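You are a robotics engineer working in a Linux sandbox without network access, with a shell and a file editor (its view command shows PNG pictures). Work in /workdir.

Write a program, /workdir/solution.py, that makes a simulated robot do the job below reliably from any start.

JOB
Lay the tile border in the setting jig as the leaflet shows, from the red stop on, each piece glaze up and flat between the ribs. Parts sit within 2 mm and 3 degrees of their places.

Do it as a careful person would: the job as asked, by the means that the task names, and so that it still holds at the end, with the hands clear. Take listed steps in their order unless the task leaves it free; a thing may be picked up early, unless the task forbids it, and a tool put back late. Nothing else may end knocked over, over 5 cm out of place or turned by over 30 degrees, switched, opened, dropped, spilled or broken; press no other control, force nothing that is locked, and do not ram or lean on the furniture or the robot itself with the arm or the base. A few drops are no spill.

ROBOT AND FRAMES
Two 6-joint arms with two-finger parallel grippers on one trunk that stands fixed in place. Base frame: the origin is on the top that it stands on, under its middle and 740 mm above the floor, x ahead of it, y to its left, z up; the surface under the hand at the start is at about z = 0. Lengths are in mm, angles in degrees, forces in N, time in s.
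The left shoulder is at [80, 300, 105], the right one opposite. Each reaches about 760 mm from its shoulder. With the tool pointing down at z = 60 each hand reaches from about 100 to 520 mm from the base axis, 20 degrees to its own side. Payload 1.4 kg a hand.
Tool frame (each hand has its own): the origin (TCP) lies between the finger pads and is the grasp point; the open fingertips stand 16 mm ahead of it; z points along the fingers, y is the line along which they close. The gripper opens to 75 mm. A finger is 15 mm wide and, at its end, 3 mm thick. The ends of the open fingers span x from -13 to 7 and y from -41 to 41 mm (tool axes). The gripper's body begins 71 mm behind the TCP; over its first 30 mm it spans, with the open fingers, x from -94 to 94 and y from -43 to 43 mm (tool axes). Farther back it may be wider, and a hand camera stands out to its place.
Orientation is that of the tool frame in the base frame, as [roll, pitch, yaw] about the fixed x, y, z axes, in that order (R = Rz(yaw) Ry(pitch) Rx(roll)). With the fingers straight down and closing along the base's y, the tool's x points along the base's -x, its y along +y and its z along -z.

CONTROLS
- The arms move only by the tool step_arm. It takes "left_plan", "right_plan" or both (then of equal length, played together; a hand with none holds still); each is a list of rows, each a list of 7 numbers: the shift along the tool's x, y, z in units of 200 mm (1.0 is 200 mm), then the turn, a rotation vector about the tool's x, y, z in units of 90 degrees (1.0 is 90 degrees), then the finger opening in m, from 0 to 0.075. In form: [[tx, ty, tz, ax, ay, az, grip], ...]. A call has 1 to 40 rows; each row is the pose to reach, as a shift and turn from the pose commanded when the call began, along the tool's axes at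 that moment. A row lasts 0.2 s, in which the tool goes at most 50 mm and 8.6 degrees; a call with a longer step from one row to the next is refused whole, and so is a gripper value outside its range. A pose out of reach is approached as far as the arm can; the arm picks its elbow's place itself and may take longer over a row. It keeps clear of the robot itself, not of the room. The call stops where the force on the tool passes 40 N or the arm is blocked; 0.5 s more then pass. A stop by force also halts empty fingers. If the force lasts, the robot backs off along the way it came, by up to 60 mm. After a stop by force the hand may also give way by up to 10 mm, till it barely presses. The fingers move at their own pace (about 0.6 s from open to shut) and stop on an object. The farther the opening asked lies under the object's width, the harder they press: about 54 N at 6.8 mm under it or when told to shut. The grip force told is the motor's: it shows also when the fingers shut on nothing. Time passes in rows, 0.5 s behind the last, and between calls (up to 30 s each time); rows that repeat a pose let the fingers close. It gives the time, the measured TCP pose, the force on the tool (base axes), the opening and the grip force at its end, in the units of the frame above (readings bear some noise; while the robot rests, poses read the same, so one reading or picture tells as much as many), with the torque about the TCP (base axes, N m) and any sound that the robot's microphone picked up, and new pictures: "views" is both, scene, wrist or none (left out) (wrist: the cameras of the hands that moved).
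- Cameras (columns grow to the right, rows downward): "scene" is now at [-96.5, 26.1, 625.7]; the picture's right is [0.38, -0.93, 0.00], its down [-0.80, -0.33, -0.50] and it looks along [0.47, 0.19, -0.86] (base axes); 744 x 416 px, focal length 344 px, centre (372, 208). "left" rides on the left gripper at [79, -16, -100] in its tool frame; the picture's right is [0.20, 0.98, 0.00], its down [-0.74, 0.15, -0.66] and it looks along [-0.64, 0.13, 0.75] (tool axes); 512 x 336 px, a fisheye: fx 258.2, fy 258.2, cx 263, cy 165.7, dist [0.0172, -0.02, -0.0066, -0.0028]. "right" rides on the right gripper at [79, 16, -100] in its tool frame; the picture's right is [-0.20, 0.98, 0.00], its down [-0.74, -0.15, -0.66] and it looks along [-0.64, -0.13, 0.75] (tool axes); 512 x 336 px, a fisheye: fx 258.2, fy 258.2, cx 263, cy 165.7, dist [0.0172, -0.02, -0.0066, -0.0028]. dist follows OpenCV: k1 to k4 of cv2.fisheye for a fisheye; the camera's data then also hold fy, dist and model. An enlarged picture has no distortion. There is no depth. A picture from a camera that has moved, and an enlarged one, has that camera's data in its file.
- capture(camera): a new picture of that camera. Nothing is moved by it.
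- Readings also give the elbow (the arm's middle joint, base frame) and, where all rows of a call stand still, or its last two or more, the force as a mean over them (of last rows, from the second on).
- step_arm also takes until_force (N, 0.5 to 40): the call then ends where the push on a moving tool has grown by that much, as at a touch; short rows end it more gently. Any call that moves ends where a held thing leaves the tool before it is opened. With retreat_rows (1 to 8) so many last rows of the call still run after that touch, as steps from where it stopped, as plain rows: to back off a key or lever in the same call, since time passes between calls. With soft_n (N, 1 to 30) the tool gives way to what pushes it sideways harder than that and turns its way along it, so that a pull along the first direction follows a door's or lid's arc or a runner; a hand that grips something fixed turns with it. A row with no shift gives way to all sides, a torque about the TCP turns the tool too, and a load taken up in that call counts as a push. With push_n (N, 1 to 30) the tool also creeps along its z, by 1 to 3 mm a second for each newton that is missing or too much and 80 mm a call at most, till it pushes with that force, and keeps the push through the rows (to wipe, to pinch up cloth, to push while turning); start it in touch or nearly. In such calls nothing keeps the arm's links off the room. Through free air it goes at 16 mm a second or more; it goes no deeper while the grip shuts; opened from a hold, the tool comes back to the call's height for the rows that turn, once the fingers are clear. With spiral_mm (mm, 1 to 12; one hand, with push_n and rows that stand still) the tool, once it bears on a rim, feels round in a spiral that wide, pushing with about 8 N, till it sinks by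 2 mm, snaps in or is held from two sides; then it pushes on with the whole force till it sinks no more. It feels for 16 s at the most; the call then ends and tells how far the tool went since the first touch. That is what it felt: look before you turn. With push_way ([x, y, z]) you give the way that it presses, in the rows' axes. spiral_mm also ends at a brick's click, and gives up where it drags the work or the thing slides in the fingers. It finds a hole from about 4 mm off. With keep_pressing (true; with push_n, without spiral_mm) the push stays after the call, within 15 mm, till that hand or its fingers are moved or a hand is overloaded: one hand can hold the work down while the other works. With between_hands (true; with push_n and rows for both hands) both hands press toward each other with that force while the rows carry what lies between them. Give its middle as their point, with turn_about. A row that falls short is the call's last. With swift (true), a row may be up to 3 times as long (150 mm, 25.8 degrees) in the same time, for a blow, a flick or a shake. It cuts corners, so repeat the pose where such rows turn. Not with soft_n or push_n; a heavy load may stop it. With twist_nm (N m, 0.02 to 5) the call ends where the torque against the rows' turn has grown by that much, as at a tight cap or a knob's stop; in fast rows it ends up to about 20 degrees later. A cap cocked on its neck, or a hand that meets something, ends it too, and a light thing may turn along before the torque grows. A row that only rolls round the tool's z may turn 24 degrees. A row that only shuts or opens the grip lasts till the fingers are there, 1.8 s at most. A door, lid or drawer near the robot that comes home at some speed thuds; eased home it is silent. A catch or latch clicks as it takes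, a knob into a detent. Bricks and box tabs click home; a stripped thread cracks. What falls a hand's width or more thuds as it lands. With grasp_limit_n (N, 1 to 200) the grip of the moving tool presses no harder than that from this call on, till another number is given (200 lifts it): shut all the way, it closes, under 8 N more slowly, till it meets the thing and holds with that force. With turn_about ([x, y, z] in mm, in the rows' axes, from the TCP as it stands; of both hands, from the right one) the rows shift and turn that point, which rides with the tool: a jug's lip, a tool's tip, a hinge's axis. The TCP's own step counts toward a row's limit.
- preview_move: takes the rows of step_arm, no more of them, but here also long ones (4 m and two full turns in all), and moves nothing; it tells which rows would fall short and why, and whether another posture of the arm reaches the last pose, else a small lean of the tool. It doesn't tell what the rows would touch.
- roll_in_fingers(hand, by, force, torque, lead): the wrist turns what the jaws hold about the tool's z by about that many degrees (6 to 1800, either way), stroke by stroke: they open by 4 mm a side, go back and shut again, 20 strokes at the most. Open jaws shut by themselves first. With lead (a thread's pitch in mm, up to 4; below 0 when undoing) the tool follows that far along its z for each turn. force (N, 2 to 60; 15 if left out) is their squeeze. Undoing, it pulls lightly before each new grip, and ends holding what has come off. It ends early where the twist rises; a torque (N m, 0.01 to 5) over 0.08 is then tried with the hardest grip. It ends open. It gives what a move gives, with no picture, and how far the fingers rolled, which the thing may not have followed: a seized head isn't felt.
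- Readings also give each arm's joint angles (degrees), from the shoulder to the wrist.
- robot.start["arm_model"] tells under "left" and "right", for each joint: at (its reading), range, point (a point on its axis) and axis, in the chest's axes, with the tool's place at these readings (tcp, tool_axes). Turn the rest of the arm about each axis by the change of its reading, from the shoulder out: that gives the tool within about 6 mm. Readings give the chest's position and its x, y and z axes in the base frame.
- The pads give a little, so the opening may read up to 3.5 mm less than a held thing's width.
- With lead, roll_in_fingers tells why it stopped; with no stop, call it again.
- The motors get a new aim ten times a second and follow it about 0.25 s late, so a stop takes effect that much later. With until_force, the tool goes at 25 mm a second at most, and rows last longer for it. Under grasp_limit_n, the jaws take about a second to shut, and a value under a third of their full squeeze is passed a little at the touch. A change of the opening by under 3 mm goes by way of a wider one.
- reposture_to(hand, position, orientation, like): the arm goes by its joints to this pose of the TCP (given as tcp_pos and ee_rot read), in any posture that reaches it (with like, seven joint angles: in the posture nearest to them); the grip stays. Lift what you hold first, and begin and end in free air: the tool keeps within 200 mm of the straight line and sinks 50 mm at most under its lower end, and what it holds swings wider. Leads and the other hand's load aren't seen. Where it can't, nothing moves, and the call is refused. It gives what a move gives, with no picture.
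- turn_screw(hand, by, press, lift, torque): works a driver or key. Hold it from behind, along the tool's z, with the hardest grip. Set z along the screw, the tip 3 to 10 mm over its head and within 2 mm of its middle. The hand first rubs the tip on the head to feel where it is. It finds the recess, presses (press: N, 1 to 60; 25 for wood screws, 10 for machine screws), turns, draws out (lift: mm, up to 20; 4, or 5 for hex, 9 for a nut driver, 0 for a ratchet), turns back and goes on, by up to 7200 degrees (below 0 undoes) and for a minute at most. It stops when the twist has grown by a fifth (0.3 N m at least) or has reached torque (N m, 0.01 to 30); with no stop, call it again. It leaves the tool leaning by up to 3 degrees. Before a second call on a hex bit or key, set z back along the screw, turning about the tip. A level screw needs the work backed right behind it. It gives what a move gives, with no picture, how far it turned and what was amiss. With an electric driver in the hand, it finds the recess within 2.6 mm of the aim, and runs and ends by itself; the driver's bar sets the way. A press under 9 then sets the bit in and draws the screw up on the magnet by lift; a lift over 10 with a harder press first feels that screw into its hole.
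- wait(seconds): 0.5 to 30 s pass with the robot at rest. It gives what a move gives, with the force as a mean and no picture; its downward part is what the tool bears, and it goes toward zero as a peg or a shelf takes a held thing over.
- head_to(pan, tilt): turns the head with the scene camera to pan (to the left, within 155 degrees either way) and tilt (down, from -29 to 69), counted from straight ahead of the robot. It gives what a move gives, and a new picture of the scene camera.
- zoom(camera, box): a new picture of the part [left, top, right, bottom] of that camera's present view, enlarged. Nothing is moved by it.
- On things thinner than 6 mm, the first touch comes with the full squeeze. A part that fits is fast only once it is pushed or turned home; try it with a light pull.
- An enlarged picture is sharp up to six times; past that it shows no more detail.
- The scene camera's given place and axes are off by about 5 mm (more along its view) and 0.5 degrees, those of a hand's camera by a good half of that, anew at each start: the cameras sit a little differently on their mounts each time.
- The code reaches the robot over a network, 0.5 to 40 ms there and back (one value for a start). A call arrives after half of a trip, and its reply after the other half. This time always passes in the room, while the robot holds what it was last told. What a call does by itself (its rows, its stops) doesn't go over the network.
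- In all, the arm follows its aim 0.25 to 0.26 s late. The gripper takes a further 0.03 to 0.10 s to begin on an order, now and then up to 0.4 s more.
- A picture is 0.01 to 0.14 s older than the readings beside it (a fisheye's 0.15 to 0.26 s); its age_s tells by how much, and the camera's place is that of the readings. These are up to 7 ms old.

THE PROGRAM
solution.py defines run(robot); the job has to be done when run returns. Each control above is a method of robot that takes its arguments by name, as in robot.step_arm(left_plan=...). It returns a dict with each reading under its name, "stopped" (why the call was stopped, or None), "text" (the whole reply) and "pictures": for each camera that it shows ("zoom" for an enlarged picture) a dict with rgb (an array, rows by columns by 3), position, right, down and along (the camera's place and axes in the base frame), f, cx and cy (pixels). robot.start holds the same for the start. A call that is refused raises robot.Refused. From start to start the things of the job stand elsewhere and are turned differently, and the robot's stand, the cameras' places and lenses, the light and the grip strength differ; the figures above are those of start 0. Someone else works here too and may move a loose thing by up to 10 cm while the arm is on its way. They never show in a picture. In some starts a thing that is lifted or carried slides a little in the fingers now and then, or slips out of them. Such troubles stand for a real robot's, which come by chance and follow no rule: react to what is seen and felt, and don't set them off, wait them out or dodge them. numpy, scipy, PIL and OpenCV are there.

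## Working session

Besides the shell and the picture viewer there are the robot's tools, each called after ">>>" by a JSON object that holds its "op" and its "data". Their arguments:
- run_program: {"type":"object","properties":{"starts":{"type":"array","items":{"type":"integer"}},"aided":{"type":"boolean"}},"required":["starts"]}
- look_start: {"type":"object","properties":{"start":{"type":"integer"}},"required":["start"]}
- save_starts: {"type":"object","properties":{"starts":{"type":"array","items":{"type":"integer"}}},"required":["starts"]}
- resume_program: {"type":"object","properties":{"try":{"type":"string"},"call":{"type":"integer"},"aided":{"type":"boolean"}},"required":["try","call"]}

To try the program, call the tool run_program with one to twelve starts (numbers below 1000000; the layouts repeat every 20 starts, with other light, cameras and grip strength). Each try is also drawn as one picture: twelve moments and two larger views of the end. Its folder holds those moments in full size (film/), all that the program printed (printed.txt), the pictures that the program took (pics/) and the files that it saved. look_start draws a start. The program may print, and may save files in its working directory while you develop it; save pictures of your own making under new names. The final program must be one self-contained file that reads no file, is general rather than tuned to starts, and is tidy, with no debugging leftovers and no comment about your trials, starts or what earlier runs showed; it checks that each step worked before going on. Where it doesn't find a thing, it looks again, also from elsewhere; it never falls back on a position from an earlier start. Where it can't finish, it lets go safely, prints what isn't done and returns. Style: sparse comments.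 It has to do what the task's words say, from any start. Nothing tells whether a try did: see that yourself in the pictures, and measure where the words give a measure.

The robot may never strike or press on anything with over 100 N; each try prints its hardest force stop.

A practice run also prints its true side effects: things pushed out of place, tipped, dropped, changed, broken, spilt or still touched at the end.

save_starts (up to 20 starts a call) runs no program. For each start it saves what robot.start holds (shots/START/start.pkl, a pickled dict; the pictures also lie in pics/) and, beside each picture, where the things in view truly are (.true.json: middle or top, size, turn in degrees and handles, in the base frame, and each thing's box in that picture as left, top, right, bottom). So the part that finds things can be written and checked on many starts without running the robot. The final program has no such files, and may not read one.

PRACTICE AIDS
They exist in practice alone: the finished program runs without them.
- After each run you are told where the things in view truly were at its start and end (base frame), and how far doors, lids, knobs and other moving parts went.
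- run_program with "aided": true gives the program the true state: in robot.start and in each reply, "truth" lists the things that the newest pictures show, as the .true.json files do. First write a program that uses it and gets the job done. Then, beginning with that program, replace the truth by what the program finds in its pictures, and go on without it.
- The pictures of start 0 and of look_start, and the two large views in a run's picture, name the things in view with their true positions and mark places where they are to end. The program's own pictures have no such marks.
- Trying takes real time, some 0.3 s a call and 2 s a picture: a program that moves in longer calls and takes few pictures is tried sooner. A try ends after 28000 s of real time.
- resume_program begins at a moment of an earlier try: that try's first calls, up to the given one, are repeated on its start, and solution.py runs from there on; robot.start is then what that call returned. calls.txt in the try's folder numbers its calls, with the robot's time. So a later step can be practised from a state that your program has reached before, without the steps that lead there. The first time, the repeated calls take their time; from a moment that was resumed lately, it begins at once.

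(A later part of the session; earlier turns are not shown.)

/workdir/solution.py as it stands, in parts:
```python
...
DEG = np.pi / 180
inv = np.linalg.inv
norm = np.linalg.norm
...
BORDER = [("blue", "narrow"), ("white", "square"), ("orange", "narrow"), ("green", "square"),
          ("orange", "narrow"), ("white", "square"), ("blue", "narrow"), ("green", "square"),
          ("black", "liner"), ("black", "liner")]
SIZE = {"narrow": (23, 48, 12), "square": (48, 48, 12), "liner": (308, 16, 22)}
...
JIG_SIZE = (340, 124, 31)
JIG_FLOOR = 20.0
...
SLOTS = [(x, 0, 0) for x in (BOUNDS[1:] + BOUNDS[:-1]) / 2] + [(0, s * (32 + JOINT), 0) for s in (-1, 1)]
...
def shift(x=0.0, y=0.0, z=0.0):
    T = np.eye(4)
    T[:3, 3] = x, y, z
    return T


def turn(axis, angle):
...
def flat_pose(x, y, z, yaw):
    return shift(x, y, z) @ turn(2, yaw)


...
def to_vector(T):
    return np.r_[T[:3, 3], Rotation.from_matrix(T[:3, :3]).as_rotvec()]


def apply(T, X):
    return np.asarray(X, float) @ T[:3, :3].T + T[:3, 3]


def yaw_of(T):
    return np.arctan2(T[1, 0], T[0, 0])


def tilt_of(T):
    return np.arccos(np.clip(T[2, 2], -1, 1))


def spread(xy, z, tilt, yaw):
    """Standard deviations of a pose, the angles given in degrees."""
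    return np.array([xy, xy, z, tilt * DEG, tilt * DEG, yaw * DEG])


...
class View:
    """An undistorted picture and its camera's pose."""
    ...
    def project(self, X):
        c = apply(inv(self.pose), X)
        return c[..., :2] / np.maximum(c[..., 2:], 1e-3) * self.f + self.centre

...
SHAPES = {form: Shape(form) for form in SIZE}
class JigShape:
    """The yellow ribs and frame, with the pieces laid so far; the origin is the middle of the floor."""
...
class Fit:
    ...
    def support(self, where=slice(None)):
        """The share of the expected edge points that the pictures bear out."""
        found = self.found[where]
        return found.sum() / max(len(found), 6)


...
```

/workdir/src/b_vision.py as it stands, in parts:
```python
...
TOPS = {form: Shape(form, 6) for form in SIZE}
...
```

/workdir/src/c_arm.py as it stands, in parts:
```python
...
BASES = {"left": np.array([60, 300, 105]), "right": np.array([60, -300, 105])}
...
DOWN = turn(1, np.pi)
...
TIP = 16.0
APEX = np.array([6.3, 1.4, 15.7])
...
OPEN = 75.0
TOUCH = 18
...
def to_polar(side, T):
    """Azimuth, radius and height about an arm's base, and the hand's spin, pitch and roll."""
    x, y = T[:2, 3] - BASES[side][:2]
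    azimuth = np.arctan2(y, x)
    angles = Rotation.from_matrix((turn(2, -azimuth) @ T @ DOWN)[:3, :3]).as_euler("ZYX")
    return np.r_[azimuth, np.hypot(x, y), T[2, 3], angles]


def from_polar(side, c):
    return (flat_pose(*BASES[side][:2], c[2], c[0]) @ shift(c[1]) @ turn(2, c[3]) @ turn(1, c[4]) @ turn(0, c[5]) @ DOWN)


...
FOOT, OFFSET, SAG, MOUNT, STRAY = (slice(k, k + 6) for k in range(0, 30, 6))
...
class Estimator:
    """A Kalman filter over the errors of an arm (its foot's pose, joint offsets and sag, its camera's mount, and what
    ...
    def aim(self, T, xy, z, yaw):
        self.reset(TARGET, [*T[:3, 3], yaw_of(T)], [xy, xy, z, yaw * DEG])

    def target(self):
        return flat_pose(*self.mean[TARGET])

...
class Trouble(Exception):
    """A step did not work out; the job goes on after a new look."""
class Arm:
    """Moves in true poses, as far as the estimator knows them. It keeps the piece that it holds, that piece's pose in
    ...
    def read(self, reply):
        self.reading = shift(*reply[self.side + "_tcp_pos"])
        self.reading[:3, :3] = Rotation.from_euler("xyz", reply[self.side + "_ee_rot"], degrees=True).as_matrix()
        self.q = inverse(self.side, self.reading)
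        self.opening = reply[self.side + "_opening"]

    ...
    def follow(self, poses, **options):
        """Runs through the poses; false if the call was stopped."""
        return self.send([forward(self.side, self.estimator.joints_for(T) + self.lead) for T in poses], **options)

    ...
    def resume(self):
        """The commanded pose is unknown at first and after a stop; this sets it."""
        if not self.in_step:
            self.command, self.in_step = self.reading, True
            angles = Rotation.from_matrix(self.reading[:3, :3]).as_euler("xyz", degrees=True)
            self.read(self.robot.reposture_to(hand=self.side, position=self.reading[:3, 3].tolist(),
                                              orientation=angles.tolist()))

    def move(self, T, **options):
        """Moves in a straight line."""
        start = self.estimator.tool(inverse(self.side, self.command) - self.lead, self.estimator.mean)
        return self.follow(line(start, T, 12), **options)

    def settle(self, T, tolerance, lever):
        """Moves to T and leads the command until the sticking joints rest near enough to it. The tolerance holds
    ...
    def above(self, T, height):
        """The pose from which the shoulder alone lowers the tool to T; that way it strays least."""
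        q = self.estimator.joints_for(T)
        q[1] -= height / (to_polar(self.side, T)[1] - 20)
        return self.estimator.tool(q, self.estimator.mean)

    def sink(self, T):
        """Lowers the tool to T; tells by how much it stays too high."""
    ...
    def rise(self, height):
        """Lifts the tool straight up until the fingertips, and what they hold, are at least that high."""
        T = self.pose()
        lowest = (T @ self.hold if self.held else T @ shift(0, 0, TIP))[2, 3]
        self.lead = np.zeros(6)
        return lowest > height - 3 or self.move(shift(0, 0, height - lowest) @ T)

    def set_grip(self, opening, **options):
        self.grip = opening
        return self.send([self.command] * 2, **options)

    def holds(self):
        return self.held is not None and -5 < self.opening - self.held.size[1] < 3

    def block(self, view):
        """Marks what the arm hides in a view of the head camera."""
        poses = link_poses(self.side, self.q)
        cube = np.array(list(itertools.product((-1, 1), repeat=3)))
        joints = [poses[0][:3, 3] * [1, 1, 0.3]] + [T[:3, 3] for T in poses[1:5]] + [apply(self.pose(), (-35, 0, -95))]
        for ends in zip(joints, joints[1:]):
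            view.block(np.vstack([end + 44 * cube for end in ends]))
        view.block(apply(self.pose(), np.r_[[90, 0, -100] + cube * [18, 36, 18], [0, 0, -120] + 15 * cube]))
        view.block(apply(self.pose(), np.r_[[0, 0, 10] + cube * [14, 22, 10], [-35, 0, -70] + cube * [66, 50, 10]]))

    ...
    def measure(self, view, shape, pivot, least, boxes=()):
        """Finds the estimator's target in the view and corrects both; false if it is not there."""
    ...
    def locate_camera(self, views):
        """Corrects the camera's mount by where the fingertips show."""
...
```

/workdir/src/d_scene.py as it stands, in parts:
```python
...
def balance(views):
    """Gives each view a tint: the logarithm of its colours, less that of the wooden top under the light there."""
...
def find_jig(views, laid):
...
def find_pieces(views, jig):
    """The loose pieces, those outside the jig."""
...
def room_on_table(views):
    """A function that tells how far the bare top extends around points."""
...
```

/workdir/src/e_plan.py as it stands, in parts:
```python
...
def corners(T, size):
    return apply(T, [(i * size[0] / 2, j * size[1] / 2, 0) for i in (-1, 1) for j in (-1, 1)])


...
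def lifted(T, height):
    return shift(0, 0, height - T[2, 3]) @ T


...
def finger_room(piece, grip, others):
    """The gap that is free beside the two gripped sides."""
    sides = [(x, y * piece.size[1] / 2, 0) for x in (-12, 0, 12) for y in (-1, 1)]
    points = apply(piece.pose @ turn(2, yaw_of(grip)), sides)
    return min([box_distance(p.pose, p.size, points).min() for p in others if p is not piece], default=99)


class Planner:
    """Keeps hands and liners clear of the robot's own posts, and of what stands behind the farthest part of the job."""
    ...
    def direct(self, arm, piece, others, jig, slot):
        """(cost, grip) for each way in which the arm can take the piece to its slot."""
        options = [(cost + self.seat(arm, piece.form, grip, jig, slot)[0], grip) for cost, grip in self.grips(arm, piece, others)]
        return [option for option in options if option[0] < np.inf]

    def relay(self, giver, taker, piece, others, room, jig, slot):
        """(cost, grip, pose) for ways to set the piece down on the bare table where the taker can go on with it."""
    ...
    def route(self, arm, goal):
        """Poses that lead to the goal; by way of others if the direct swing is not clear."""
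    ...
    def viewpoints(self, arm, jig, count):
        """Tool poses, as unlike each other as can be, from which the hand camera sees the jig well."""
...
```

```bash
cd /workdir && cat t_scene.py sdata.py t_plan.py dev.py mont.py t_fit.py; cat exp7.py; cat exp10.py | tail -80; ls runs
```

```text
exec(open('t_fit.py').read().split("if __name__")[0]); exec(open('src/c_arm.py').read()); exec(open('src/d_scene.py').read())
from sdata import surveys
D=surveys(); C={};Q={}
for k,(tr,P) in D.items():
    if sys.argv[1:] and not any(a in k for a in sys.argv[1:]): continue
    t=time.time(); V=[View(p) for p in P]; balance(V); J=find_jig(V,{}); t1=time.time()-t
    jig=[x for x in tr if 'jig' in x['name']][0]
    if J is None: print(k,'NO JIG'); continue
    ps=find_pieces(V,J); out=[]; seen=set(); errs=[]
    T=[x for x in tr if x['name'].endswith('tile') or 'liner' in x['name']]
    for p in ps:
        i=min(range(len(T)),key=lambda i:norm(p.pose[:2,3]-T[i]['centre'][:2])); x=T[i]; d=p.pose[:2,3]-x['centre'][:2]
        if norm(d)<22 and p.form in x['name']:
            seen.add(i); errs.append(d); dy=(yaw_of(p.pose)/DEG-x['yaw']+45)%90-45
            Q.setdefault('liner' if p.form=='liner' else p.colour,[]).append([p.score,p.support,*p.debug[2:]])
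            if p.form!='liner': C.setdefault(x['name'].split()[0],[]).append(p.debug[0]); C.setdefault('ring',[]).append(p.debug[1])
            if p.colour not in x['name'] or p.pose[2,3]!=x['foot_top_z'][0] or abs(dy)>4: out.append(f'{x["name"]}:{p} z{p.pose[2,3]} dyaw {dy:.0f} sup {p.support:.2f}')
        else: out.append(f'extra {p} {p.pose[:3,3].round()} {np.array([p.score,p.support,*p.debug[2:]])}')
    out+=[f'MISSED {T[i]["name"]} {T[i]["centre"]}' for i in range(len(T)) if i not in seen]
    print(k,'%.1f %.1fs'%(t1,time.time()-t),'jig err',J[:2,3]-jig['centre'][:2],'%.1f'%((yaw_of(J)/DEG-jig['yaw']+180)%360-180),len(ps),'maxerr',np.abs(errs).max(0),'|',' | '.join(out))
for n,v in C.items(): print(n,len(v),np.median(v,0),np.min(v,0),np.max(v,0),'maxdist %.2f'%colour_distance(np.array(v),np.median(v,0)).max())
for n,v in Q.items(): print(n,'score,sup,wood,tray,uneven',np.min(v,0),np.median(v,0),np.max(v,0))
import pickle,glob
def surveys():
    D={}
    for f in sorted(glob.glob('runs/010_start*/exp.pkl')):
        tr,P=pickle.load(open(f,'rb')); D[f.split('/')[1]]=(tr,[z for _,z in P[:4]])
    for f in sorted(glob.glob('runs/011_start*/exp.pkl')):
        tr,P,_=pickle.load(open(f,'rb')); D[f.split('/')[1]]=(tr,[P[k] for k in (0,1,4,3)])
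    for f in sorted(glob.glob('runs/*/survey0.pkl')):
        D[f.split('/')[1]]=pickle.load(open(f,'rb'))
    return D
exec(open('t_fit.py').read().split("if __name__")[0])
for f in ('c_arm','d_scene','e_plan'): exec(open(f'src/{f}.py').read())
import json,glob
class R: pass
for s in map(int,sys.argv[1:] or range(20)):
    t0=time.time(); r=R(); r.start=pickle.load(open(f'shots/{s}/start.pkl','rb')); tr={}
    for f in glob.glob(f'shots/{s}/pics/*.true.json'):
        for t in json.load(open(f))['things']: tr[(t['name'],tuple(t['centre']))]=t
    tr=list(tr.values()); jig=[t for t in tr if 'jig' in t['name']][0]; J=flat_pose(*jig['centre'][:2],22,jig['yaw']*DEG)
    P=[Piece(n.split()[0],'liner' if 'liner' in n else n.split()[1],flat_pose(*t['centre'][:2],t['foot_top_z'][0],t['yaw']*DEG)) for t in tr if (n:=t['name']).endswith(('tile','liner'))]
    A=[Arm(r,side) for side in BASES]; far=max(corners(p.pose,p.size)[:,0].max() for p in P+[Piece('','liner',J@shift(15)),Piece('','liner',J@shift(-15))]); pl=Planner(far)
    boxes=[(J,JIG_SIZE)]+[(flat_pose(*t['centre'][:2],0,t['yaw']*DEG),t['size']) for t in tr if 'tray' in t['name']]+[(shift(45,y),(130,200)) for y in(300,-300)]+[(shift(-20),(90,90))]+[(p.pose,p.size) for p in P]
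    room=lambda X:np.min([box_distance(*b,X) for b in boxes],0)
    out=[]
    def setpose(a,T): a.q=a.estimator.joints_for(T)
    def check(a,p,g,goal):
        setpose(a,lifted(p.pose,CARRY[p.form])@g); a.held,a.hold=p,inv(g)
        try: return '%d'%len(pl.route(a,lifted(goal,CARRY[p.form])@g))
        except Trouble: return 'NOROUTE'
    for slot,(c,f) in enumerate(BORDER):
        C=[p for p in P if (p.colour,p.form)==(c,f)]
        if not C: out.append('?'); continue
        O=[(cost,a,p,g) for a in A for p in C for cost,g in pl.direct(a,p,P,J,slot)]
        if O:
            cost,a,p,g=min(O,key=lambda o:o[0]); out.append(f'{a.side[0]}{cost:.0f}t{180-tilt_of(g)/DEG:.0f}/'+check(a,p,g,J@pl.seat(a,f,g,J,slot)[1]))
        else:
            O=[(cost,a,p,g,T) for a,b in (A,A[::-1]) for p in C for cost,g,T in pl.relay(a,b,p,P,room,J,slot)]
            if not O: out.append('NONE'); continue
            cost,a,p,g,T=min(O,key=lambda o:o[0]); b=[x for x in A if x is not a][0]; p2=Piece(c,f,T); g2=min(pl.direct(b,p2,[],J,slot),key=lambda o:o[0])[1]
            out.append(f'F{a.side[0]}{cost:.0f}({T[0,3]:.0f},{T[1,3]:.0f})/'+check(a,p,g,T)+','+check(b,p2,g2,J@pl.seat(b,f,g2,J,slot)[1]))
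        P.remove(p)
    print(s,'%.0fs'%(time.time()-t0),[len(pl.viewpoints(a,J,6)) for a in A],*out,flush=True)
import numpy as np, cv2, json, pickle, glob
from PIL import Image
from klib import *
from mont import mont
np.set_printoptions(precision=2,suppress=True,linewidth=170)
def loadpic(f):
    p=json.load(open(f.replace('.png','.json'))); p={k:(np.array(v) if isinstance(v,list) else v) for k,v in p.items()}
    p['rgb']=np.array(Image.open(f).convert('RGB')); return p
def camT(p):
    R=np.array([p['right'],p['down'],p['along']]).T; u,_,v=np.linalg.svd(R); return pose(u@v,p['position'])
def proj(p,X,C=None):
    C=camT(p) if C is None else C
    d=(np.asarray(X,float)-C[:3,3])@C[:3,:3]
    return d[...,:2]/d[...,2:]*p['f']+[p['cx'],p['cy']]
def rectify(p,J,z,xr,yr,res,C=None):
    xs=np.arange(xr[0],xr[1],res);ys=np.arange(yr[1],yr[0],-res)
    X=np.stack([*np.meshgrid(xs,ys),np.full((len(ys),len(xs)),z)],-1)@J[:3,:3].T+J[:3,3]
    uv=(proj(p,X,C)-0.5).astype(np.float32)
    return cv2.remap(p['rgb'],uv[...,0],uv[...,1],cv2.INTER_CUBIC)
import sys
from PIL import Image
def mont(files,cols,out,scale=1):
    ims=[Image.open(f) if isinstance(f,str) else Image.fromarray(f) for f in files]
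    ims=[i.resize((int(i.width*scale),int(i.height*scale)),Image.LANCZOS) if scale!=1 else i for i in ims]
    w=max(i.width for i in ims);h=max(i.height for i in ims)
    W=Image.new('RGB',(w*cols,h*((len(ims)+cols-1)//cols)))
    for k,i in enumerate(ims): W.paste(i,((k%cols)*w,(k//cols)*h))
    W.save(out)
if __name__=='__main__': mont(sys.argv[4:],int(sys.argv[2]),sys.argv[1],float(sys.argv[3]))
import sys,pickle,time
exec(open('src/a_geometry.py').read()+open('src/b_vision.py').read())
from mont import mont
np.set_printoptions(precision=2,suppress=True,linewidth=170)
def draw(view,F):
    im=np.clip(view.rgb,0,255).astype('uint8')
    for u,ok in zip(view.project(apply(F.pose,F.points)),F.found):
        if abs(u).max()<3000: cv2.circle(im,tuple(((u-.5)*16).astype(int)),20,(0,255,255) if ok else (255,0,0),-1,cv2.LINE_AA,4)
    return im
if __name__=='__main__':
    O,G=pickle.load(open('jigfits4.pkl','rb')); rng=np.random.default_rng(1); bad=0;t=time.time();sup=[]
    for o in O:
        v=View(o['p']); ref=v.pose@o['T']; J=shift(*rng.normal(size=2)*5)@o['J']
        piv=apply(inv(J),o['tool'][:3,3])*[1,0,0]
        F=fit(JigShape(),J,[v],spread(12,6,3,3),piv,search=3)
        e=to_vector(inv(ref@shift(*piv))@F.pose@shift(*piv)); sup.append(F.support())
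        if norm(e[:3])>.4: print(o['s'],o['side'],e[:3],e[3:]/DEG,round(F.support(),2),len(F.found))
    print(len(O),time.time()-t,np.sort(sup)[::5])
import pickle
def szoom(robot,p,X,f):
    d=np.array(X)-p['position'];u=p['cx']+p['f']*d@p['right']/(d@p['along']);v=p['cy']+p['f']*d@p['down']/(d@p['along'])
    k=p['f']/f; u=np.clip(u,372*k,744-372*k);v=np.clip(v,208*k,416-208*k)
    z=robot.zoom(camera='scene',box=[float(np.clip(x,0,m)) for x,m in zip((u-372*k,v-208*k,u+372*k,v+208*k),(744,416)*2)]); return z['pictures']['zoom']
def run(robot):
    np.set_printoptions(precision=2,suppress=True,linewidth=170)
    FI=[]
    for side,sg in (('left',1),('right',-1)):
        a=Arm(robot,side); a.resume()
        if EXTRA:
            a.follow(arc(side,to_polar(side,a.pose()),np.array([sg*.0,200,120,0,0,0])))
            for g in (75,50,25):
                a.set_grip(g); a.set_grip(g); V=[]
                for k in range(3):
                    a.follow(arc(side,to_polar(side,a.pose()),np.array([sg*(k-1)*.5,200,120,0,0,0]))); V.append(a.look())
                FI.append((side,a.opening,np.max([v.rgb for v in V],0).astype('uint8'),V[0].f,V[0].centre,V[0].mount,V[0].blocked))
            a.set_grip(75)
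            rng=np.random.default_rng(0)
            for k in range(4):
                c=np.array([sg*rng.uniform(-.3,.3),rng.uniform(200,340),85,rng.uniform(-1.5,1.5),0,0])
                a.lead*=0; a.follow(arc(side,to_polar(side,a.pose()),c)); T=from_polar(side,c)@shift(2,-3,15)
                E=[]
                def err(T):
                    e=to_vector(inv(a.pose())@T); return np.r_[e[:3],norm(e[3:])/DEG]
                for it in range(6):
                    a.move(T); E.append(err(T)); a.lead=a.lead+0.9*(a.estimator.joints_for(T)-a.q)
                a.move(T); E.append(err(T)); print('servo',[round(float(norm(e[:3])),2) for e in E],E[-1],a.lead/DEG)
                T=T@shift(0,0,8); a.move(T,until_force=20); print('   down',err(T))
                a.read(robot.wait(seconds=2)); print('   wait',err(T))
        ok=a.follow(arc(side,to_polar(side,a.pose()),np.array([sg*130*DEG,350,130,0,0,0])))
        print(side,ok,a.q/DEG)
    P=[]
    for sg in (1,-1):
        p=robot.head_to(pan=sg*24,tilt=55)['pictures']['scene']
        for y in (510,170): P.append(szoom(robot,p,(290,sg*y,10),700))
        P.append(p)
    pickle.dump((robot.start['truth'],P,FI),open('exp.pkl','wb'))
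import pickle
def run(robot):
    np.set_printoptions(precision=2,suppress=True,linewidth=170)
    side='left'; a=Arm(robot,side); a.resume(); L=[]
    rng=np.random.default_rng(0); E={}; N=[]
    for k in range(56):
        c=np.array([rng.uniform(-.7,0),rng.uniform(200,390),60,rng.uniform(-1.5,1.5),0,0]); T=from_polar(side,c); mode='ABCD'[k%4]
        if k%4==0: c0=c
        c=c0; T=from_polar(side,c); qg=a.estimator.joints_for(T)
        H=shift(0,0,6)@T
        if mode=='B': H=a.estimator.tool(qg-np.eye(6)[1]*6/(c[1]-20),a.estimator.mean)
        a.lead*=0; a.follow(arc(side,to_polar(side,a.pose()),to_polar(side,shift(0,0,20)@H)))
        for it in range(10):
            a.send([forward(side,a.estimator.joints_for(H)+a.lead)]*2); e=to_vector(inv(a.pose())@H)
            if norm(e[:2])<.4+.04*it and abs(e[2])<1: break
            a.lead=a.lead+0.7*(a.estimator.joints_for(H)-a.q)
        N.append(it+1); h=to_polar(side,a.pose())-to_polar(side,H)
        dq=qg-a.estimator.joints_for(H)
        if mode=='C': a.lead=np.where(abs(dq)>.15*DEG,np.sign(dq)*np.array([.1,.3,.15,.1,.2,.15])*DEG,a.lead)
        if mode=='D': a.lead=a.lead*0
        a.move(T,until_force=20)
        e=to_polar(side,a.pose())-c; E.setdefault(mode,[]).append([e[0]*c[1],e[1],e[2],e[3]/DEG]); L.append((mode,c,dq,a.lead,a.q-qg,h))
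    for m,v in E.items(): print(m,np.mean(v,0),np.std(v,0),np.abs(v).max(0))
    print(N); pickle.dump(L,open('exp.pkl','wb'))
002_start8
003_start8
004_start0
005_start0
006_start0
007_start0
007_start1
007_start10
007_start13
007_start6
008_start0
009_start0
010_start10
010_start12
010_start13
010_start16
010_start19
010_start2
010_start6
011_start3
011_start4
012_start4
013_start4
014_start4
```

View /workdir/start0/pics/000_scene.png

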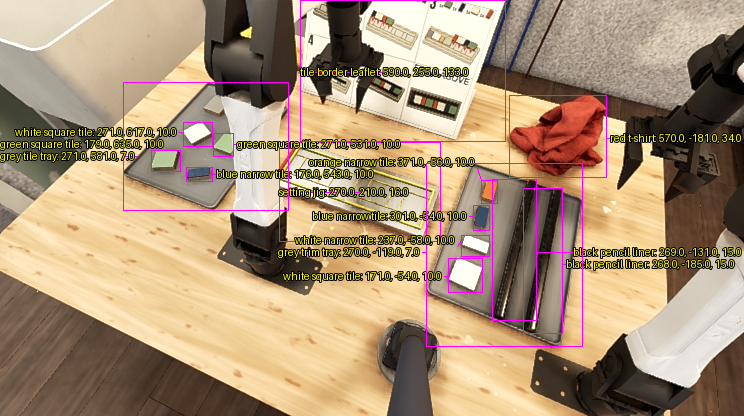

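```bash
cd /workdir && python - <<'E'
import json,glob
for s in range(20):
    tr={}
    for f in glob.glob(f'shots/{s}/pics/*.true.json'):
        for t in json.load(open(f))['things']: tr[(t['name'],tuple(t['centre']))]=t
    o=[f"{t['name']}{[int(v) for v in t['centre'][:2]]}{[int(v) for v in t['size']]}" for t in tr.values() if not any(w in t['name'] for w in ('tile','liner','tray')) or 'leaf' in t['name']]
    print(s,' '.join(o).replace(', ',',').replace('tile border ','').replace('setting ',''))
print(list(tr.values())[0])
E
```

```text
Traceback (most recent call last):
  File "<stdin>", line 6, in <module>
KeyError: 'size'
```

```bash
cd /workdir && python - <<'E'
import json,glob
for s in range(20):
    tr={}
    for f in glob.glob(f'shots/{s}/pics/*.true.json'):
        for t in json.load(open(f))['things']: tr[(t['name'],tuple(t['centre']))]=t
    o=[f"{t['name']}{[int(v) for v in t['centre']]}{[int(v) for v in t.get('size',[])] if 'jig' not in t['name'] and 'leaf' not in t['name'] else ''}" for t in tr.values() if not any(w in t['name'] for w in ('tile','liner','tray')) or 'leaf' in t['name']]
    print(s,' '.join(o).replace(', ',',').replace('tile border ','').replace('setting ',''))
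print([t for t in tr.values() if 'liner' in t['name']][0])
E
```

```text
0 jig[270,210,16] leaflet[590,255,133] red t-shirt[570,-181,34][]
1 jig[363,100,16] red t-shirt[670,-231,34][]
2 jig[323,105,16] red t-shirt[620,-231,34][]
3 jig[370,160,16] red t-shirt[670,-231,34][]
4 jig[320,210,16] leaflet[606,227,133] red t-shirt[620,-181,34][]
5 jig[326,185,16] red t-shirt[620,-181,34][]
6 jig[370,-280,16] yellow t-shirt[660,151,34][]
7 jig[320,210,16] leaflet[620,200,133] red t-shirt[620,-181,34][]
8 jig[381,171,16] red t-shirt[670,-231,34][]
9 jig[382,190,16] red t-shirt[670,-181,34][]
10 jig[387,175,16] red t-shirt[670,-231,34][]
11 jig[370,160,16] red t-shirt[670,-231,34][]
12 jig[358,181,16] red t-shirt[670,-231,34][]
13 jig[270,210,16] leaflet[572,211,133] red t-shirt[570,-181,34][]
14 jig[379,174,16] red t-shirt[670,-231,34][]
15 jig[370,160,16] red t-shirt[670,-231,34][]
16 jig[320,210,16] leaflet[637,205,133] red t-shirt[620,-181,34][]
17 jig[306,195,16] red t-shirt[620,-181,34][]
18 jig[370,160,16] red t-shirt[670,-231,34][]
19 jig[326,82,16] red t-shirt[620,-281,34][]
{'name': 'black pencil liner', 'centre': [333.0, -201.0, 15.0], 'size': [308.0, 16.0, 22.0], 'yaw': 3.0, 'tilt': 0, 'foot_top_z': [4.0, 26.0]}
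```

```bash
cd /workdir && cat > src/f_job.py <<'E'
# ---------------------------------------------------------------- the job

PARK = np.array([130 * DEG, 350, 130, 0, 0, 0])
FINGER_FLOOR = {"narrow": 4.7, "square": 4.7, "liner": 13.0}
HOVER = {"narrow": 7.0, "square": 7.0, "liner": 8.5}


def misfit(form, T, slot):
    """How far the corners of a piece, posed in the jig's frame, are off their places: sideways and upward."""
    quarter = np.pi / 2 if form == "square" else np.pi
    home = shift(*SLOTS[slot]) @ turn(2, np.round(yaw_of(T) / quarter) * quarter)
    d = corners(T, SIZE[form]) - corners(home, SIZE[form])
    return abs(d[:, :2]).max(), d[:, 2].max()


class Job:
    def __init__(self, robot):
        self.robot, self.arms = robot, [Arm(robot, side) for side in BASES]
        self.laid, self.pieces, self.calibrated = {}, [], set()
        self.jig = self.room = self.planner = self.origin = None
        self.rng, self.setbacks = np.random.default_rng(0), 0

    def close_up(self, scene, X, f):
        view = View(scene)
        size = np.array(view.rgb.shape[1::-1])
        half = size / 2 * view.f / f
        middle = np.clip(view.project(X), half, size - half)
        box = np.clip(np.r_[middle - half, middle + half], 0, np.tile(size, 2))
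        return View(self.robot.zoom(camera="scene", box=box.tolist())["pictures"]["zoom"])

    def park(self, arm):
        start, goal = to_polar(arm.side, arm.pose()), PARK * [np.sign(BASES[arm.side][1]), 1, 1, 1, 1, 1]
        if abs(start[0] - goal[0]) > 10 * DEG:
            arm.rise(TRAVEL)
            arm.resume()
            goal = from_polar(arm.side, goal)
            if not arm.follow(Planner(self.planner.far if self.planner else 600).route(arm, goal)):
                raise Trouble("the arm could not be moved aside")

    def go(self, arm, goal):
        """Swings the hand to the goal while the other arm stands aside."""
        for other in self.arms:
            if other is not arm:
                self.park(other)
        arm.resume()
        if not arm.follow(self.planner.route(arm, goal)):
            raise Trouble("the hand met something on its way")

    def survey(self):
        for arm in self.arms:
            self.park(arm)
        views, aside = [], self.rng.uniform(-3, 3, 2) * min(self.setbacks, 2)
        for sign in (1, -1):
            scene = self.robot.head_to(pan=sign * 24 + aside[0], tilt=55 + aside[1])["pictures"]["scene"]
            views += [self.close_up(scene, (290, sign * y, 10), 700) for y in (510, 170)]
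        balance(views)
        jig = find_jig(views, self.laid)
        if jig is None:
            raise Trouble("the jig is not in sight")
        if self.jig is None or norm(to_vector(inv(self.jig) @ jig) * [1, 1, 1, 0, 0, 150]) > 5:
            for arm in self.arms:
                arm.jig = None
        self.jig, self.pieces, self.room = jig, find_pieces(views, jig), room_on_table(views)
        outlines = [corners(p.pose, p.size) for p in self.pieces] + [corners(jig, JIG_SIZE)]
        self.planner = self.planner or Planner(np.vstack(outlines)[:, 0].max())
        return views

    def calibrate(self, arm):
        """Looks at the jig from several sides, which shows how the arm's readings err."""
        arm.estimator = Estimator(arm.side, arm.estimator.nominal_camera)
        arm.estimator.aim(self.jig, 7, 0.3, 1.5)
        arm.grip, views, misses = OPEN, [], 0
        for T in self.planner.viewpoints(arm, self.jig, 9):
            self.go(arm, T)
            view = arm.look()
            sight = apply(inv(self.jig), view.pose[:3, 3] - view.pose[:3, 2] * view.pose[2, 3] / view.pose[2, 2])
            if arm.measure(view, JigShape(self.laid), (np.clip(sight[0], -110, 110), 0, 0), 0.7):
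                views.append(view)
            else:
                misses += 1
            if len(views) == 6 or misses == 3:
                break
        if len(views) < 6 or not arm.locate_camera(views):
            raise Trouble(f"the {arm.side} arm could not be calibrated")
        arm.jig = arm.estimator.target()
        self.calibrated.add(arm)

    def sight_piece(self, arm, piece):
        boxes = [(p.pose, p.size) for p in self.pieces if p is not piece and p.form == "liner"]
        if not arm.measure(arm.look(), SHAPES[piece.form], (0, 0, 0), 0.55):
            raise Trouble(f"the {piece} is not where it was")
        return arm.estimator.target()

    def pick(self, arm, piece, grip):
        arm.grip = OPEN
        self.go(arm, lifted(piece.pose, TRAVEL - GRIP_HEIGHT[piece.form]) @ grip)
        arm.estimator.aim(piece.pose, 7, 1.2, 3)
        pose = self.sight_piece(arm, piece)
        arm.move(shift(0, 0, piece.size[2] + 6) @ pose @ grip, until_force=TOUCH)
        self.grasp(arm, piece, self.sight_piece(arm, piece), grip, finger_room(piece, grip, self.pieces))

    def grasp(self, arm, piece, pose, grip, room):
        gap = np.clip((room - 4) / 2, 2.5, 5)
        arm.grip, goal = piece.size[1] + 2 * gap, pose @ grip
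        if not (arm.settle(shift(0, 0, piece.size[2] - 1) @ goal, gap / 3, 20) and arm.settle(goal, 0.9, 20)):
            raise Trouble(f"the fingers met something beside the {piece}")
        offset = apply(inv(arm.pose()), pose[:3, 3]) - inv(grip)[:3, 3]
        arm.held, arm.hold, self.origin = piece, shift(offset[0], 0, offset[2]) @ inv(grip), pose
        arm.set_grip(0, grasp_limit_n=45)
        self.pieces = [p for p in self.pieces if p is not piece]
        arm.check_hold()

    def release(self, arm, height):
        """Opens the fingers a little and draws them up to that height."""
        opening, arm.held = arm.held.size[1] + 7, None
        arm.set_grip(opening)
        arm.rise(height)

    def put_down(self, arm, pose):
        piece = arm.held
        arm.rise(CARRY[piece.form])
        self.go(arm, lifted(pose, CARRY[piece.form]) @ inv(arm.hold))
        arm.sight_held(arm.look())
        goal = shift(0, 0, 0.5) @ pose @ inv(arm.hold)
        if arm.settle(arm.above(goal, 14), 1.5, piece.size[0] / 2):
            arm.sink(goal)
        arm.check_hold()
        piece.pose = flat_pose(*(arm.pose() @ arm.hold)[:2, 3], pose[2, 3], yaw_of(arm.pose() @ arm.hold))
        self.release(arm, TRAVEL)
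        self.pieces.append(piece)

    def sight_jig(self, arm, slot, view, hiding):
        """Measures the jig near the slot; hiding is the box of the piece that is not yet laid."""
        known = arm.jig is not None
        for xy, yaw in ((1.5, 0.5), (8, 2))[not known:]:
            arm.estimator.aim(arm.jig if known else self.jig, xy, 0.5, yaw)
            if arm.measure(view, JigShape(self.laid), SLOTS[slot], 0.6, [hiding]):
                arm.jig = arm.estimator.target()
                return
        raise Trouble("the jig is not where it was")

    def inspect(self, arm, slot):
        """Measures the jig and the held piece in one picture, and gives the piece's pose in the jig's frame."""
        arm.check_hold()
        view = arm.look()
        arm.sight_held(view)
        self.sight_jig(arm, slot, view, (arm.pose() @ arm.hold @ shift(0, 0, -1), np.add(arm.held.size, 2)))
        arm.sight_held(view)
        return inv(arm.jig) @ arm.pose() @ arm.hold

    def insert(self, arm, slot, seat):
        """Brings the held piece down between the ribs; true if it is there and may be let go."""
        form = arm.held.form
        lever = arm.held.size[0] / 2 + 10

        def goal():
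            tips = apply(inv(arm.hold), [(APEX[0], 0, TIP), (-2, 0, TIP)])[:, 2].min()
            return arm.jig @ shift(0, 0, max(0.3, FINGER_FLOOR[form] - tips)) @ seat @ inv(arm.hold)

        def hover():
            return arm.above(goal(), HOVER[form] - (inv(arm.jig) @ goal() @ arm.hold)[2, 3])

        arm.move(shift(0, 0, 3) @ hover(), until_force=TOUCH)
        self.inspect(arm, slot)
        for attempt in range(3):
            if not arm.settle(hover(), 0.45, lever):
                return False
            if misfit(form, inv(arm.jig) @ arm.pose() @ arm.hold @ inv(hover() @ arm.hold) @ goal() @ arm.hold, slot)[0] < 0.8:
                break
        short = arm.sink(goal())
        aside, up = misfit(form, self.inspect(arm, slot), slot)
        return aside < 1.3 and up < (inv(arm.jig) @ goal() @ arm.hold)[2, 3] + 2

    def place(self, arm, slot):
        piece = arm.held
        arm.rise(CARRY[piece.form])
        arm.check_hold()
        cost, seat = self.planner.seat(arm, piece.form, inv(arm.hold), self.jig, slot)
        if cost == np.inf:
            raise Trouble("the slot is out of reach")
        self.go(arm, lifted((self.jig if arm.jig is None else arm.jig) @ seat, CARRY[piece.form]) @ inv(arm.hold))
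        self.inspect(arm, slot)
        for attempt in range(6):
            if self.insert(arm, slot, seat):
                break
            arm.rise(JIG_FLOOR + HOVER[piece.form] + 3)
        else:
            raise Trouble(f"the {piece} does not go into its place")
        pose = inv(arm.jig) @ arm.pose() @ arm.hold
        self.release(arm, JIG_FLOOR + piece.size[2] + 8)
        arm.set_grip(OPEN)
        view = arm.look()
        self.sight_jig(arm, slot, view, (arm.jig @ seat, np.add(piece.size, 3)))
        result = fit(TOPS[piece.form], arm.jig @ seat, [view], spread(1, 1.5, 3, 1), search=1)
        pose = inv(arm.jig) @ result.pose
        aside, up = misfit(piece.form, pose, slot)
        self.laid[slot] = flat_pose(*pose[:2, 3], 0, yaw_of(pose))
        arm.rise(TRAVEL)

    def choose(self, options):
        """The cheapest option; after setbacks, chance has a say."""
        return min(options, key=lambda option: option[0] + self.rng.uniform(0, 4 * self.setbacks))[1:]

    def advance(self, slot):
        """Lays the slot's piece, or sets it down within reach of the arm that can."""
        wanted = [p for p in self.pieces if (p.colour, p.form) == BORDER[slot]]
        options = [(cost, arm, p, grip) for arm in self.arms for p in wanted
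                   for cost, grip in self.planner.direct(arm, p, self.pieces, self.jig, slot)]
        if options:
            arm, piece, grip = self.choose(options)
            self.pick(arm, piece, grip)
            return self.place(arm, slot)
        self.survey()
        wanted = [p for p in self.pieces if (p.colour, p.form) == BORDER[slot]]
        options = [(cost, giver, p, grip, pose) for giver, taker in itertools.permutations(self.arms) for p in wanted
                   for cost, grip, pose in self.planner.relay(giver, taker, p, self.pieces, self.room, self.jig, slot)]
        if not options:
            raise Trouble(f"no {' '.join(BORDER[slot])} is in sight and in reach")
        arm, piece, grip, pose = self.choose(options)
        self.pick(arm, piece, grip)
        self.put_down(arm, pose)

    def let_go(self):
        for arm in self.arms:
            if arm.holds():
                self.put_down(arm, self.origin)
            arm.held = None

    def missing(self):
        return [slot for slot in range(len(BORDER)) if slot not in self.laid]

    def work(self):
        surveyed = False
        while self.missing() and self.setbacks < 4:
            try:
                if not surveyed:
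                    self.let_go()
                    self.survey()
                    surveyed = True
                for arm in self.arms:
                    if arm not in self.calibrated:
                        self.calibrate(arm)
                self.advance(self.missing()[0])
                self.setbacks = 0
            except Trouble as trouble:
                print(f"Looking again: {trouble}.")
                surveyed, self.setbacks = False, self.setbacks + 1
        self.let_go()
        for arm in self.arms:
            self.park(arm)


def run(robot):
    job = Job(robot)
    job.work()
    print("Not laid:", job.missing())
E
python - <<'E'
import re
s=open('/workdir/src/c_arm.py').read()
s=s.replace('''    def block(self, view):
''','''    def check_hold(self):
        if not self.holds():
            raise Trouble(f"the {self.held} is not in the fingers")

    def sight_held(self, view):
        """Measures how the piece sits in the fingers."""
        for scale in (1, 4):
            lengthwise = abs(self.hold[1, 0]) < 0.7
            sigma = np.array([1.2, 0.5, 1, 1 * DEG, 2.5 * DEG, 0.7 * DEG])[[0, 1, 2, 3, 4, 5] if lengthwise else [1, 0, 2, 4, 3, 5]]
            result = fit(SHAPES[self.held.form], self.pose() @ self.hold, [view], sigma * scale, search=1 + scale // 4)
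            if result.support() > 0.6:
                self.hold = inv(self.pose()) @ result.pose
                return
        raise Trouble(f"the {self.held} cannot be made out in the fingers")

    def block(self, view):
''')
open('/workdir/src/c_arm.py','w').write(s)
E
mkdir -p src_dbg && cat > src_dbg/z_debug.py <<'E'


# ======== DEV HOOKS
import pickle, time, functools, traceback
from PIL import Image
np.set_printoptions(precision=2, suppress=True, linewidth=170)
DBG = dict(n=0, truth={}, t=0, log=[], job=None, fits=[])
def P(*a): print(f"[{DBG['t']:.0f}]", *a, flush=True)
def pv(T):
    v = to_vector(T); return np.r_[v[:3], v[3:] / DEG]
class Spy:
    def __init__(self, robot): self.r, self.start, self.Refused, self.calls = robot, robot.start, robot.Refused, 0
    def __getattr__(self, name):
        def call(**k):
            out = getattr(self.r, name)(**k); self.calls += 1
            DBG['t'] = out.get('t', DBG['t']); DBG['calls'] = self.calls
            if out.get('truth'): DBG['truth'] = out['truth']
            if out.get('stopped'): P('STOPPED', name, self.calls, out['stopped'])
            if 'sound' in out and out['sound']: P('SOUND', out['sound'])
            return out
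        return call
def _draw(view, F, im=None):
    im = np.clip(view.rgb, 0, 255).astype('uint8') if im is None else im
    if len(F.points):
        for u, ok in zip(view.project(apply(F.pose, F.points)), F.found):
            if abs(u).max() < 3000: cv2.circle(im, tuple(((u - .5) * 16).astype(int)), 16, (0, 255, 255) if ok else (255, 0, 0), -1, cv2.LINE_AA, 4)
    return im
_fit = fit
def fit(shape, T, views, sigma, pivot=(0, 0, 0), boxes=(), search=2):
    F = _fit(shape, T, views, sigma, pivot, boxes, search)
    v = views[0]
    if hasattr(v, 'num'):
        Image.fromarray(_draw(v, F, getattr(v, 'im', None)) if False else (im := _draw(v, F, getattr(v, 'im', None)))).save(f'h{v.num:03d}.jpg', quality=90); v.im = im
        Pv = shift(*pivot)
        if VERBOSE: P(f'   fit#{v.num}', getattr(shape, 'form', 'jig'), f'sup {F.support():.2f}/{len(F.found)}', pv(inv(T @ Pv) @ F.pose @ Pv))
        DBG['fits'].append((v.num, getattr(shape, 'form', 'jig'), getattr(shape, 'laid', getattr(shape, 'lowest', 0)), T, v.pose.copy(), sigma, pivot, boxes, search, F.pose))
    return F
_look = Arm.look
def look(self):
    v = _look(self); DBG['n'] += 1; v.num = DBG['n']
    DBG['log'].append(dict(num=v.num, side=self.side, rgb=v.rgb.astype('uint8'), f=v.f, centre=v.centre, blocked=np.packbits(v.blocked), q=self.q, opening=self.opening, tool=self.pose(), mount=v.mount, truth=DBG['truth'], call=DBG['calls']))
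    return v
Arm.look = look
def wrap(cls, name, after=None, before=None):
    f = getattr(cls, name)
    @functools.wraps(f)
    def g(self, *a, **k):
        if before: before(self, *a)
        c0 = DBG.get('calls', 0); r = f(self, *a, **k); DBG['used'] = DBG.get('calls', 0) - c0
        if after: after(self, r, *a)
        return r
    setattr(cls, name, g)
def true_in_jig(slot):
    tr = DBG['truth']; J = [t for t in tr if 'jig' in t['name']]
    if not J: return ''
    J = flat_pose(*J[0]['centre'][:2], 0, J[0]['yaw'] * DEG); at = apply(J, SLOTS[slot])
    C = [t for t in tr if t['name'].endswith(('tile', 'liner')) and BORDER[slot][1] in t['name']]
    if not C: return ''
    t = min(C, key=lambda t: norm(at[:2] - t['centre'][:2]))
    return f"TRUE {t['name']} {(apply(inv(J), t['centre']) - SLOTS[slot])[:2]} z{t['foot_top_z']} tilt {t['tilt']}"
def after_survey(job, views):
    DBG['ns'] = DBG.get('ns', -1) + 1
    P('survey jig', job.jig[:2, 3], f'{yaw_of(job.jig) / DEG:.0f}', f'far {job.planner.far:.0f}', '; '.join(f'{p} {p.pose[0,3]:.0f},{p.pose[1,3]:.0f},{p.pose[2,3]:.0f}' for p in job.pieces))
_close = Job.close_up
def close_up(self, *a):
    v = _close(self, *a); DBG.setdefault('scene', []).append(dict(rgb=v.rgb.astype('uint8'), f=v.f, centre=v.centre, pose=v.pose, truth=DBG['truth'], call=DBG['calls'], laid=dict(self.laid))); return v
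Job.close_up = close_up
wrap(Job, 'survey', after_survey)
wrap(Job, 'calibrate', lambda j, r, a: P('calibrated', a.side, 'mount', a.estimator.mean[MOUNT][:3], 'offs', a.estimator.mean[OFFSET] / DEG, 'jig', a.jig[:3, 3]))
wrap(Arm, 'locate_camera', lambda a, r, v: P('locate_camera', r, a.estimator.mean[MOUNT][:3]), lambda a, v: P('mount before', a.estimator.mean[MOUNT][:3]))
wrap(Job, 'pick', None, lambda j, a, p, g: P(f"PICK call {DBG['calls']}", a.side, p, p.pose[:3, 3], f'spin {yaw_of(g @ DOWN) / DEG:.0f} tilt {180 - tilt_of(g) / DEG:.0f}'))
wrap(Job, 'grasp', lambda j, r, a, p, *x: P(f'grasped {a.opening:.1f} hold', pv(a.hold @ x[1])))
wrap(Job, 'put_down', None, lambda j, a, T: P(f"PUT call {DBG['calls']}", T[:3, 3]))
wrap(Job, 'inspect', lambda j, r, a, s: P('  inspect', pv(inv(shift(*SLOTS[s]) @ turn(2, np.round(yaw_of(r) / (np.pi / 2)) * np.pi / 2)) @ r), 'tips %.1f' % apply(inv(a.hold), (0, 0, TIP))[2], true_in_jig(s)))
wrap(Arm, 'settle', lambda a, r, T, *x: VERBOSE and P('  settle', r, DBG['used'], pv(inv(T) @ a.pose())))
wrap(Arm, 'sink', lambda a, r, T: VERBOSE and P('  sink', DBG['used'], pv(inv(T) @ a.pose())))
wrap(Job, 'place', lambda j, r, a, s: P('LAID', s, pv(inv(shift(*SLOTS[s])) @ j.laid[s]) if s in j.laid else None, true_in_jig(s)))
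VERBOSE = True
_run = run
def run(robot):
    t0 = time.time()
    try: _run(Spy(robot))
    except Exception: traceback.print_exc(); print(traceback.format_exc())
    finally:
        pickle.dump((DBG['log'], DBG['fits'], DBG.get('scene')), open('log.pkl', 'wb')); P('calls', DBG.get('calls'), 'looks', DBG['n'], 'real %.0f' % (time.time() - t0), 'cpu %.0f' % time.process_time())
E
cat > build.sh <<'E'
#!/bin/bash
cd /workdir
python - "$@" <<'P'
import sys,glob
s='\n\n'.join(open(f).read().rstrip('\n')+'\n' for f in sorted(glob.glob('src/*.py')))
if sys.argv[1:]:
    s+=open('src_dbg/z_debug.py').read()
    for extra in sys.argv[2:]: s+='\n'+(open(extra).read() if extra.endswith('.py') else extra)+'\n'
open('solution.py','w').write(s); compile(s,'solution.py','exec')
P
E
chmod +x build.sh && ./build.sh dbg "BORDER_STOP=2
_m=Job.missing
Job.missing=lambda self:[s for s in _m(self) if s<BORDER_STOP]" && python -c "import solution"
```

```text
(no output)
```

>>> {"op": "run_program", "data": {"starts": [0], "aided": true}}

```text
start 0: the program ran to its end; ended at 221 s after 98 calls; force stops 0; side effects: none; picture: runs/015_start0/film.png
truly, at the start (base frame, mm): setting jig middle [270.0, 210.0, 16.0], turned -90.0 degrees; blue narrow tile middle [176.0, 543.0, 10.0], turned 31.0 degrees; white square tile middle [271.0, 617.0, 10.0], turned -117.0 degrees; orange narrow tile middle [371.0, -56.0, 10.0], turned -89.0 degrees; green square tile middle [179.0, 635.0, 10.0], turned 26.0 degrees; orange narrow tile middle [366.0, 526.0, 10.0], turned -92.0 degrees; white square tile middle [171.0, -54.0, 10.0], turned -94.0 degrees; blue narrow tile middle [301.0, -54.0, 10.0], turned -87.0 degrees; green square tile middle [271.0, 531.0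, 10.0], turned -91.0 degrees; black pencil liner middle [269.0, -131.0, 15.0], turned -1.0 degrees; black pencil liner middle [268.0, -185.0, 15.0], turned -1.0 degrees; tile border leaflet middle [590.0, 255.0, 133.0], turned -91.0 degrees; red t-shirt middle [570.0, -181.0, 34.0]; grey trim tray middle [270.0, -119.0, 7.0], turned -91.0 degrees; white narrow tile middle [237.0, -58.0, 10.0], turned -1.0 degrees; grey tile tray middle [271.0, 581.0, 7.0], turned -90.0 degrees
truly, at the end (base frame, mm): setting jig middle [270.0, 210.0, 16.0], turned -90.0 degrees; blue narrow tile middle [270.0, 351.0, 30.0], turned 90.0 degrees; white square tile middle [270.0, 314.0, 28.0], turned 180.0 degrees; orange narrow tile middle [371.0, -56.0, 10.0], turned -89.0 degrees; orange narrow tile middle [366.0, 526.0, 10.0], turned -92.0 degrees; white square tile middle [171.0, -54.0, 10.0], turned -94.0 degrees; blue narrow tile middle [301.0, -54.0, 10.0], turned -87.0 degrees; green square tile middle [271.0, 531.0, 10.0], turned -91.0 degrees; black pencil liner middle [269.0, -131.0, 15.0], turned -1.0 degrees; black pencil liner middle [268.0, -185.0, 15.0], turned -1.0 degrees
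ue 1 [-0.03 -0.2   0.29 -0.14 -0.06 -0.1 ]
[175]   sink 1 [-0.37 -0.06  0.55 -0.12  0.   -0.06]
[175]    fit#17 narrow sup 0.62/55 [ 0.   -0.02  0.08  0.03 -0.12  0.  ]
[175]    fit#17 jig sup 1.00/63 [-0.32 -0.05  0.13  0.01  0.17 -0.01]
[175]    fit#17 narrow sup 0.62/55 [-0.02  0.    0.03  0.01  0.02  0.01]
[175]   inspect [ 0.09 -0.11 -0.16  0.16 -0.1   0.08] tips 6.3 TRUE blue narrow tile [2.4 0. ] z[26.0, 38.0] tilt 1
[180]    fit#18 jig sup 0.97/66 [ 0.11 -0.15  0.    0.03  0.22  0.01]
[180]    fit#18 narrow sup 0.82/51 [ 0.83  0.32  1.16 -0.27 -1.69 -0.18]
[182] LAID 0 [ -0.83  -0.32   0.     0.     0.   179.83] TRUE blue narrow tile [2.4 0. ] z[22.0, 38.0] tilt 11
[182] PICK call 74 left white square [266.74 621.55   4.  ] spin 90 tilt 0
[186]    fit#19 square sup 0.99/87 [-0.28 -5.61  3.02 -0.16 -0.03  0.05]
[189]    fit#20 square sup 0.92/87 [ 0.2  -1.28  0.27 -0.18  0.08 -0.16]
[191]   settle True 1 [-1.39  0.71  0.09 -0.02  0.02  0.13]
[193]   settle True 2 [-0.37  0.25 -0.72  0.08  0.03  0.13]
[195] grasped 47.4 hold [0.36 0.   0.72 0.   0.   0.  ]
[201]    fit#21 square sup 0.96/67 [-0.37 -0.27  1.94  3.11  0.14  0.06]
[201]    fit#21 jig sup 1.00/74 [ 1.29 -0.04  0.19 -0.01  0.11 -0.29]
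[201]    fit#21 square sup 0.94/67 [-0.06 -0.13  0.29 -0.06  0.22  0.07]
[201]   inspect [ 0.14  2.79 25.03  3.01  0.4   0.73] tips 3.9 TRUE white square tile [-2.5  0. ] z[46.0, 59.0] tilt 0
[203]    fit#22 square sup 0.99/67 [-0.01 -0.27 -0.76 -3.77 -0.32  0.03]
[203]    fit#22 jig sup 0.83/84 [-1.04  0.18 -0.18 -0.01  0.08  0.14]
[203]    fit#22 square sup 0.99/67 [ 0.01  0.02 -0.04 -0.05 -0.09 -0.02]
[203]   inspect [ 2.06  0.74  8.75 -2.93 -1.8   0.06] tips 4.9 TRUE white square tile [-0.5  2. ] z[30.0, 45.0] tilt 3
[205]   settle True 2 [-0.21  0.41  0.52  0.05  0.1  -0.  ]
[207]   sink 1 [ 0.09  0.1  -0.14  0.05 -0.25  0.09]
[207]    fit#23 square sup 0.99/68 [-0.    0.08 -0.21 -0.18  0.12  0.03]
[207]    fit#23 jig sup 0.86/78 [ 0.56  0.09  0.2  -0.03  0.13 -0.16]
[207]    fit#23 square sup 0.99/68 [-0.02  0.03 -0.04  0.02  0.07  0.03]
[207]   inspect [-0.15  0.76  0.01  0.1   0.13  0.13] tips 5.1 TRUE white square tile [-0.5  0. ] z[22.0, 35.0] tilt 1
[212]    fit#24 jig sup 0.85/82 [-0.69 -0.18  0.18  0.01  0.21  0.1 ]
[212]    fit#24 square sup 0.99/67 [-0.14  0.37 -0.32 -1.64  0.2   0.05]
[213] LAID 1 [-0.37 -0.14  0.    0.    0.   90.05] TRUE white square tile [-0.5  0. ] z[22.0, 34.0] tilt 0
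Not laid: []
[221] calls 98 looks 24 real 302 cpu 40
```

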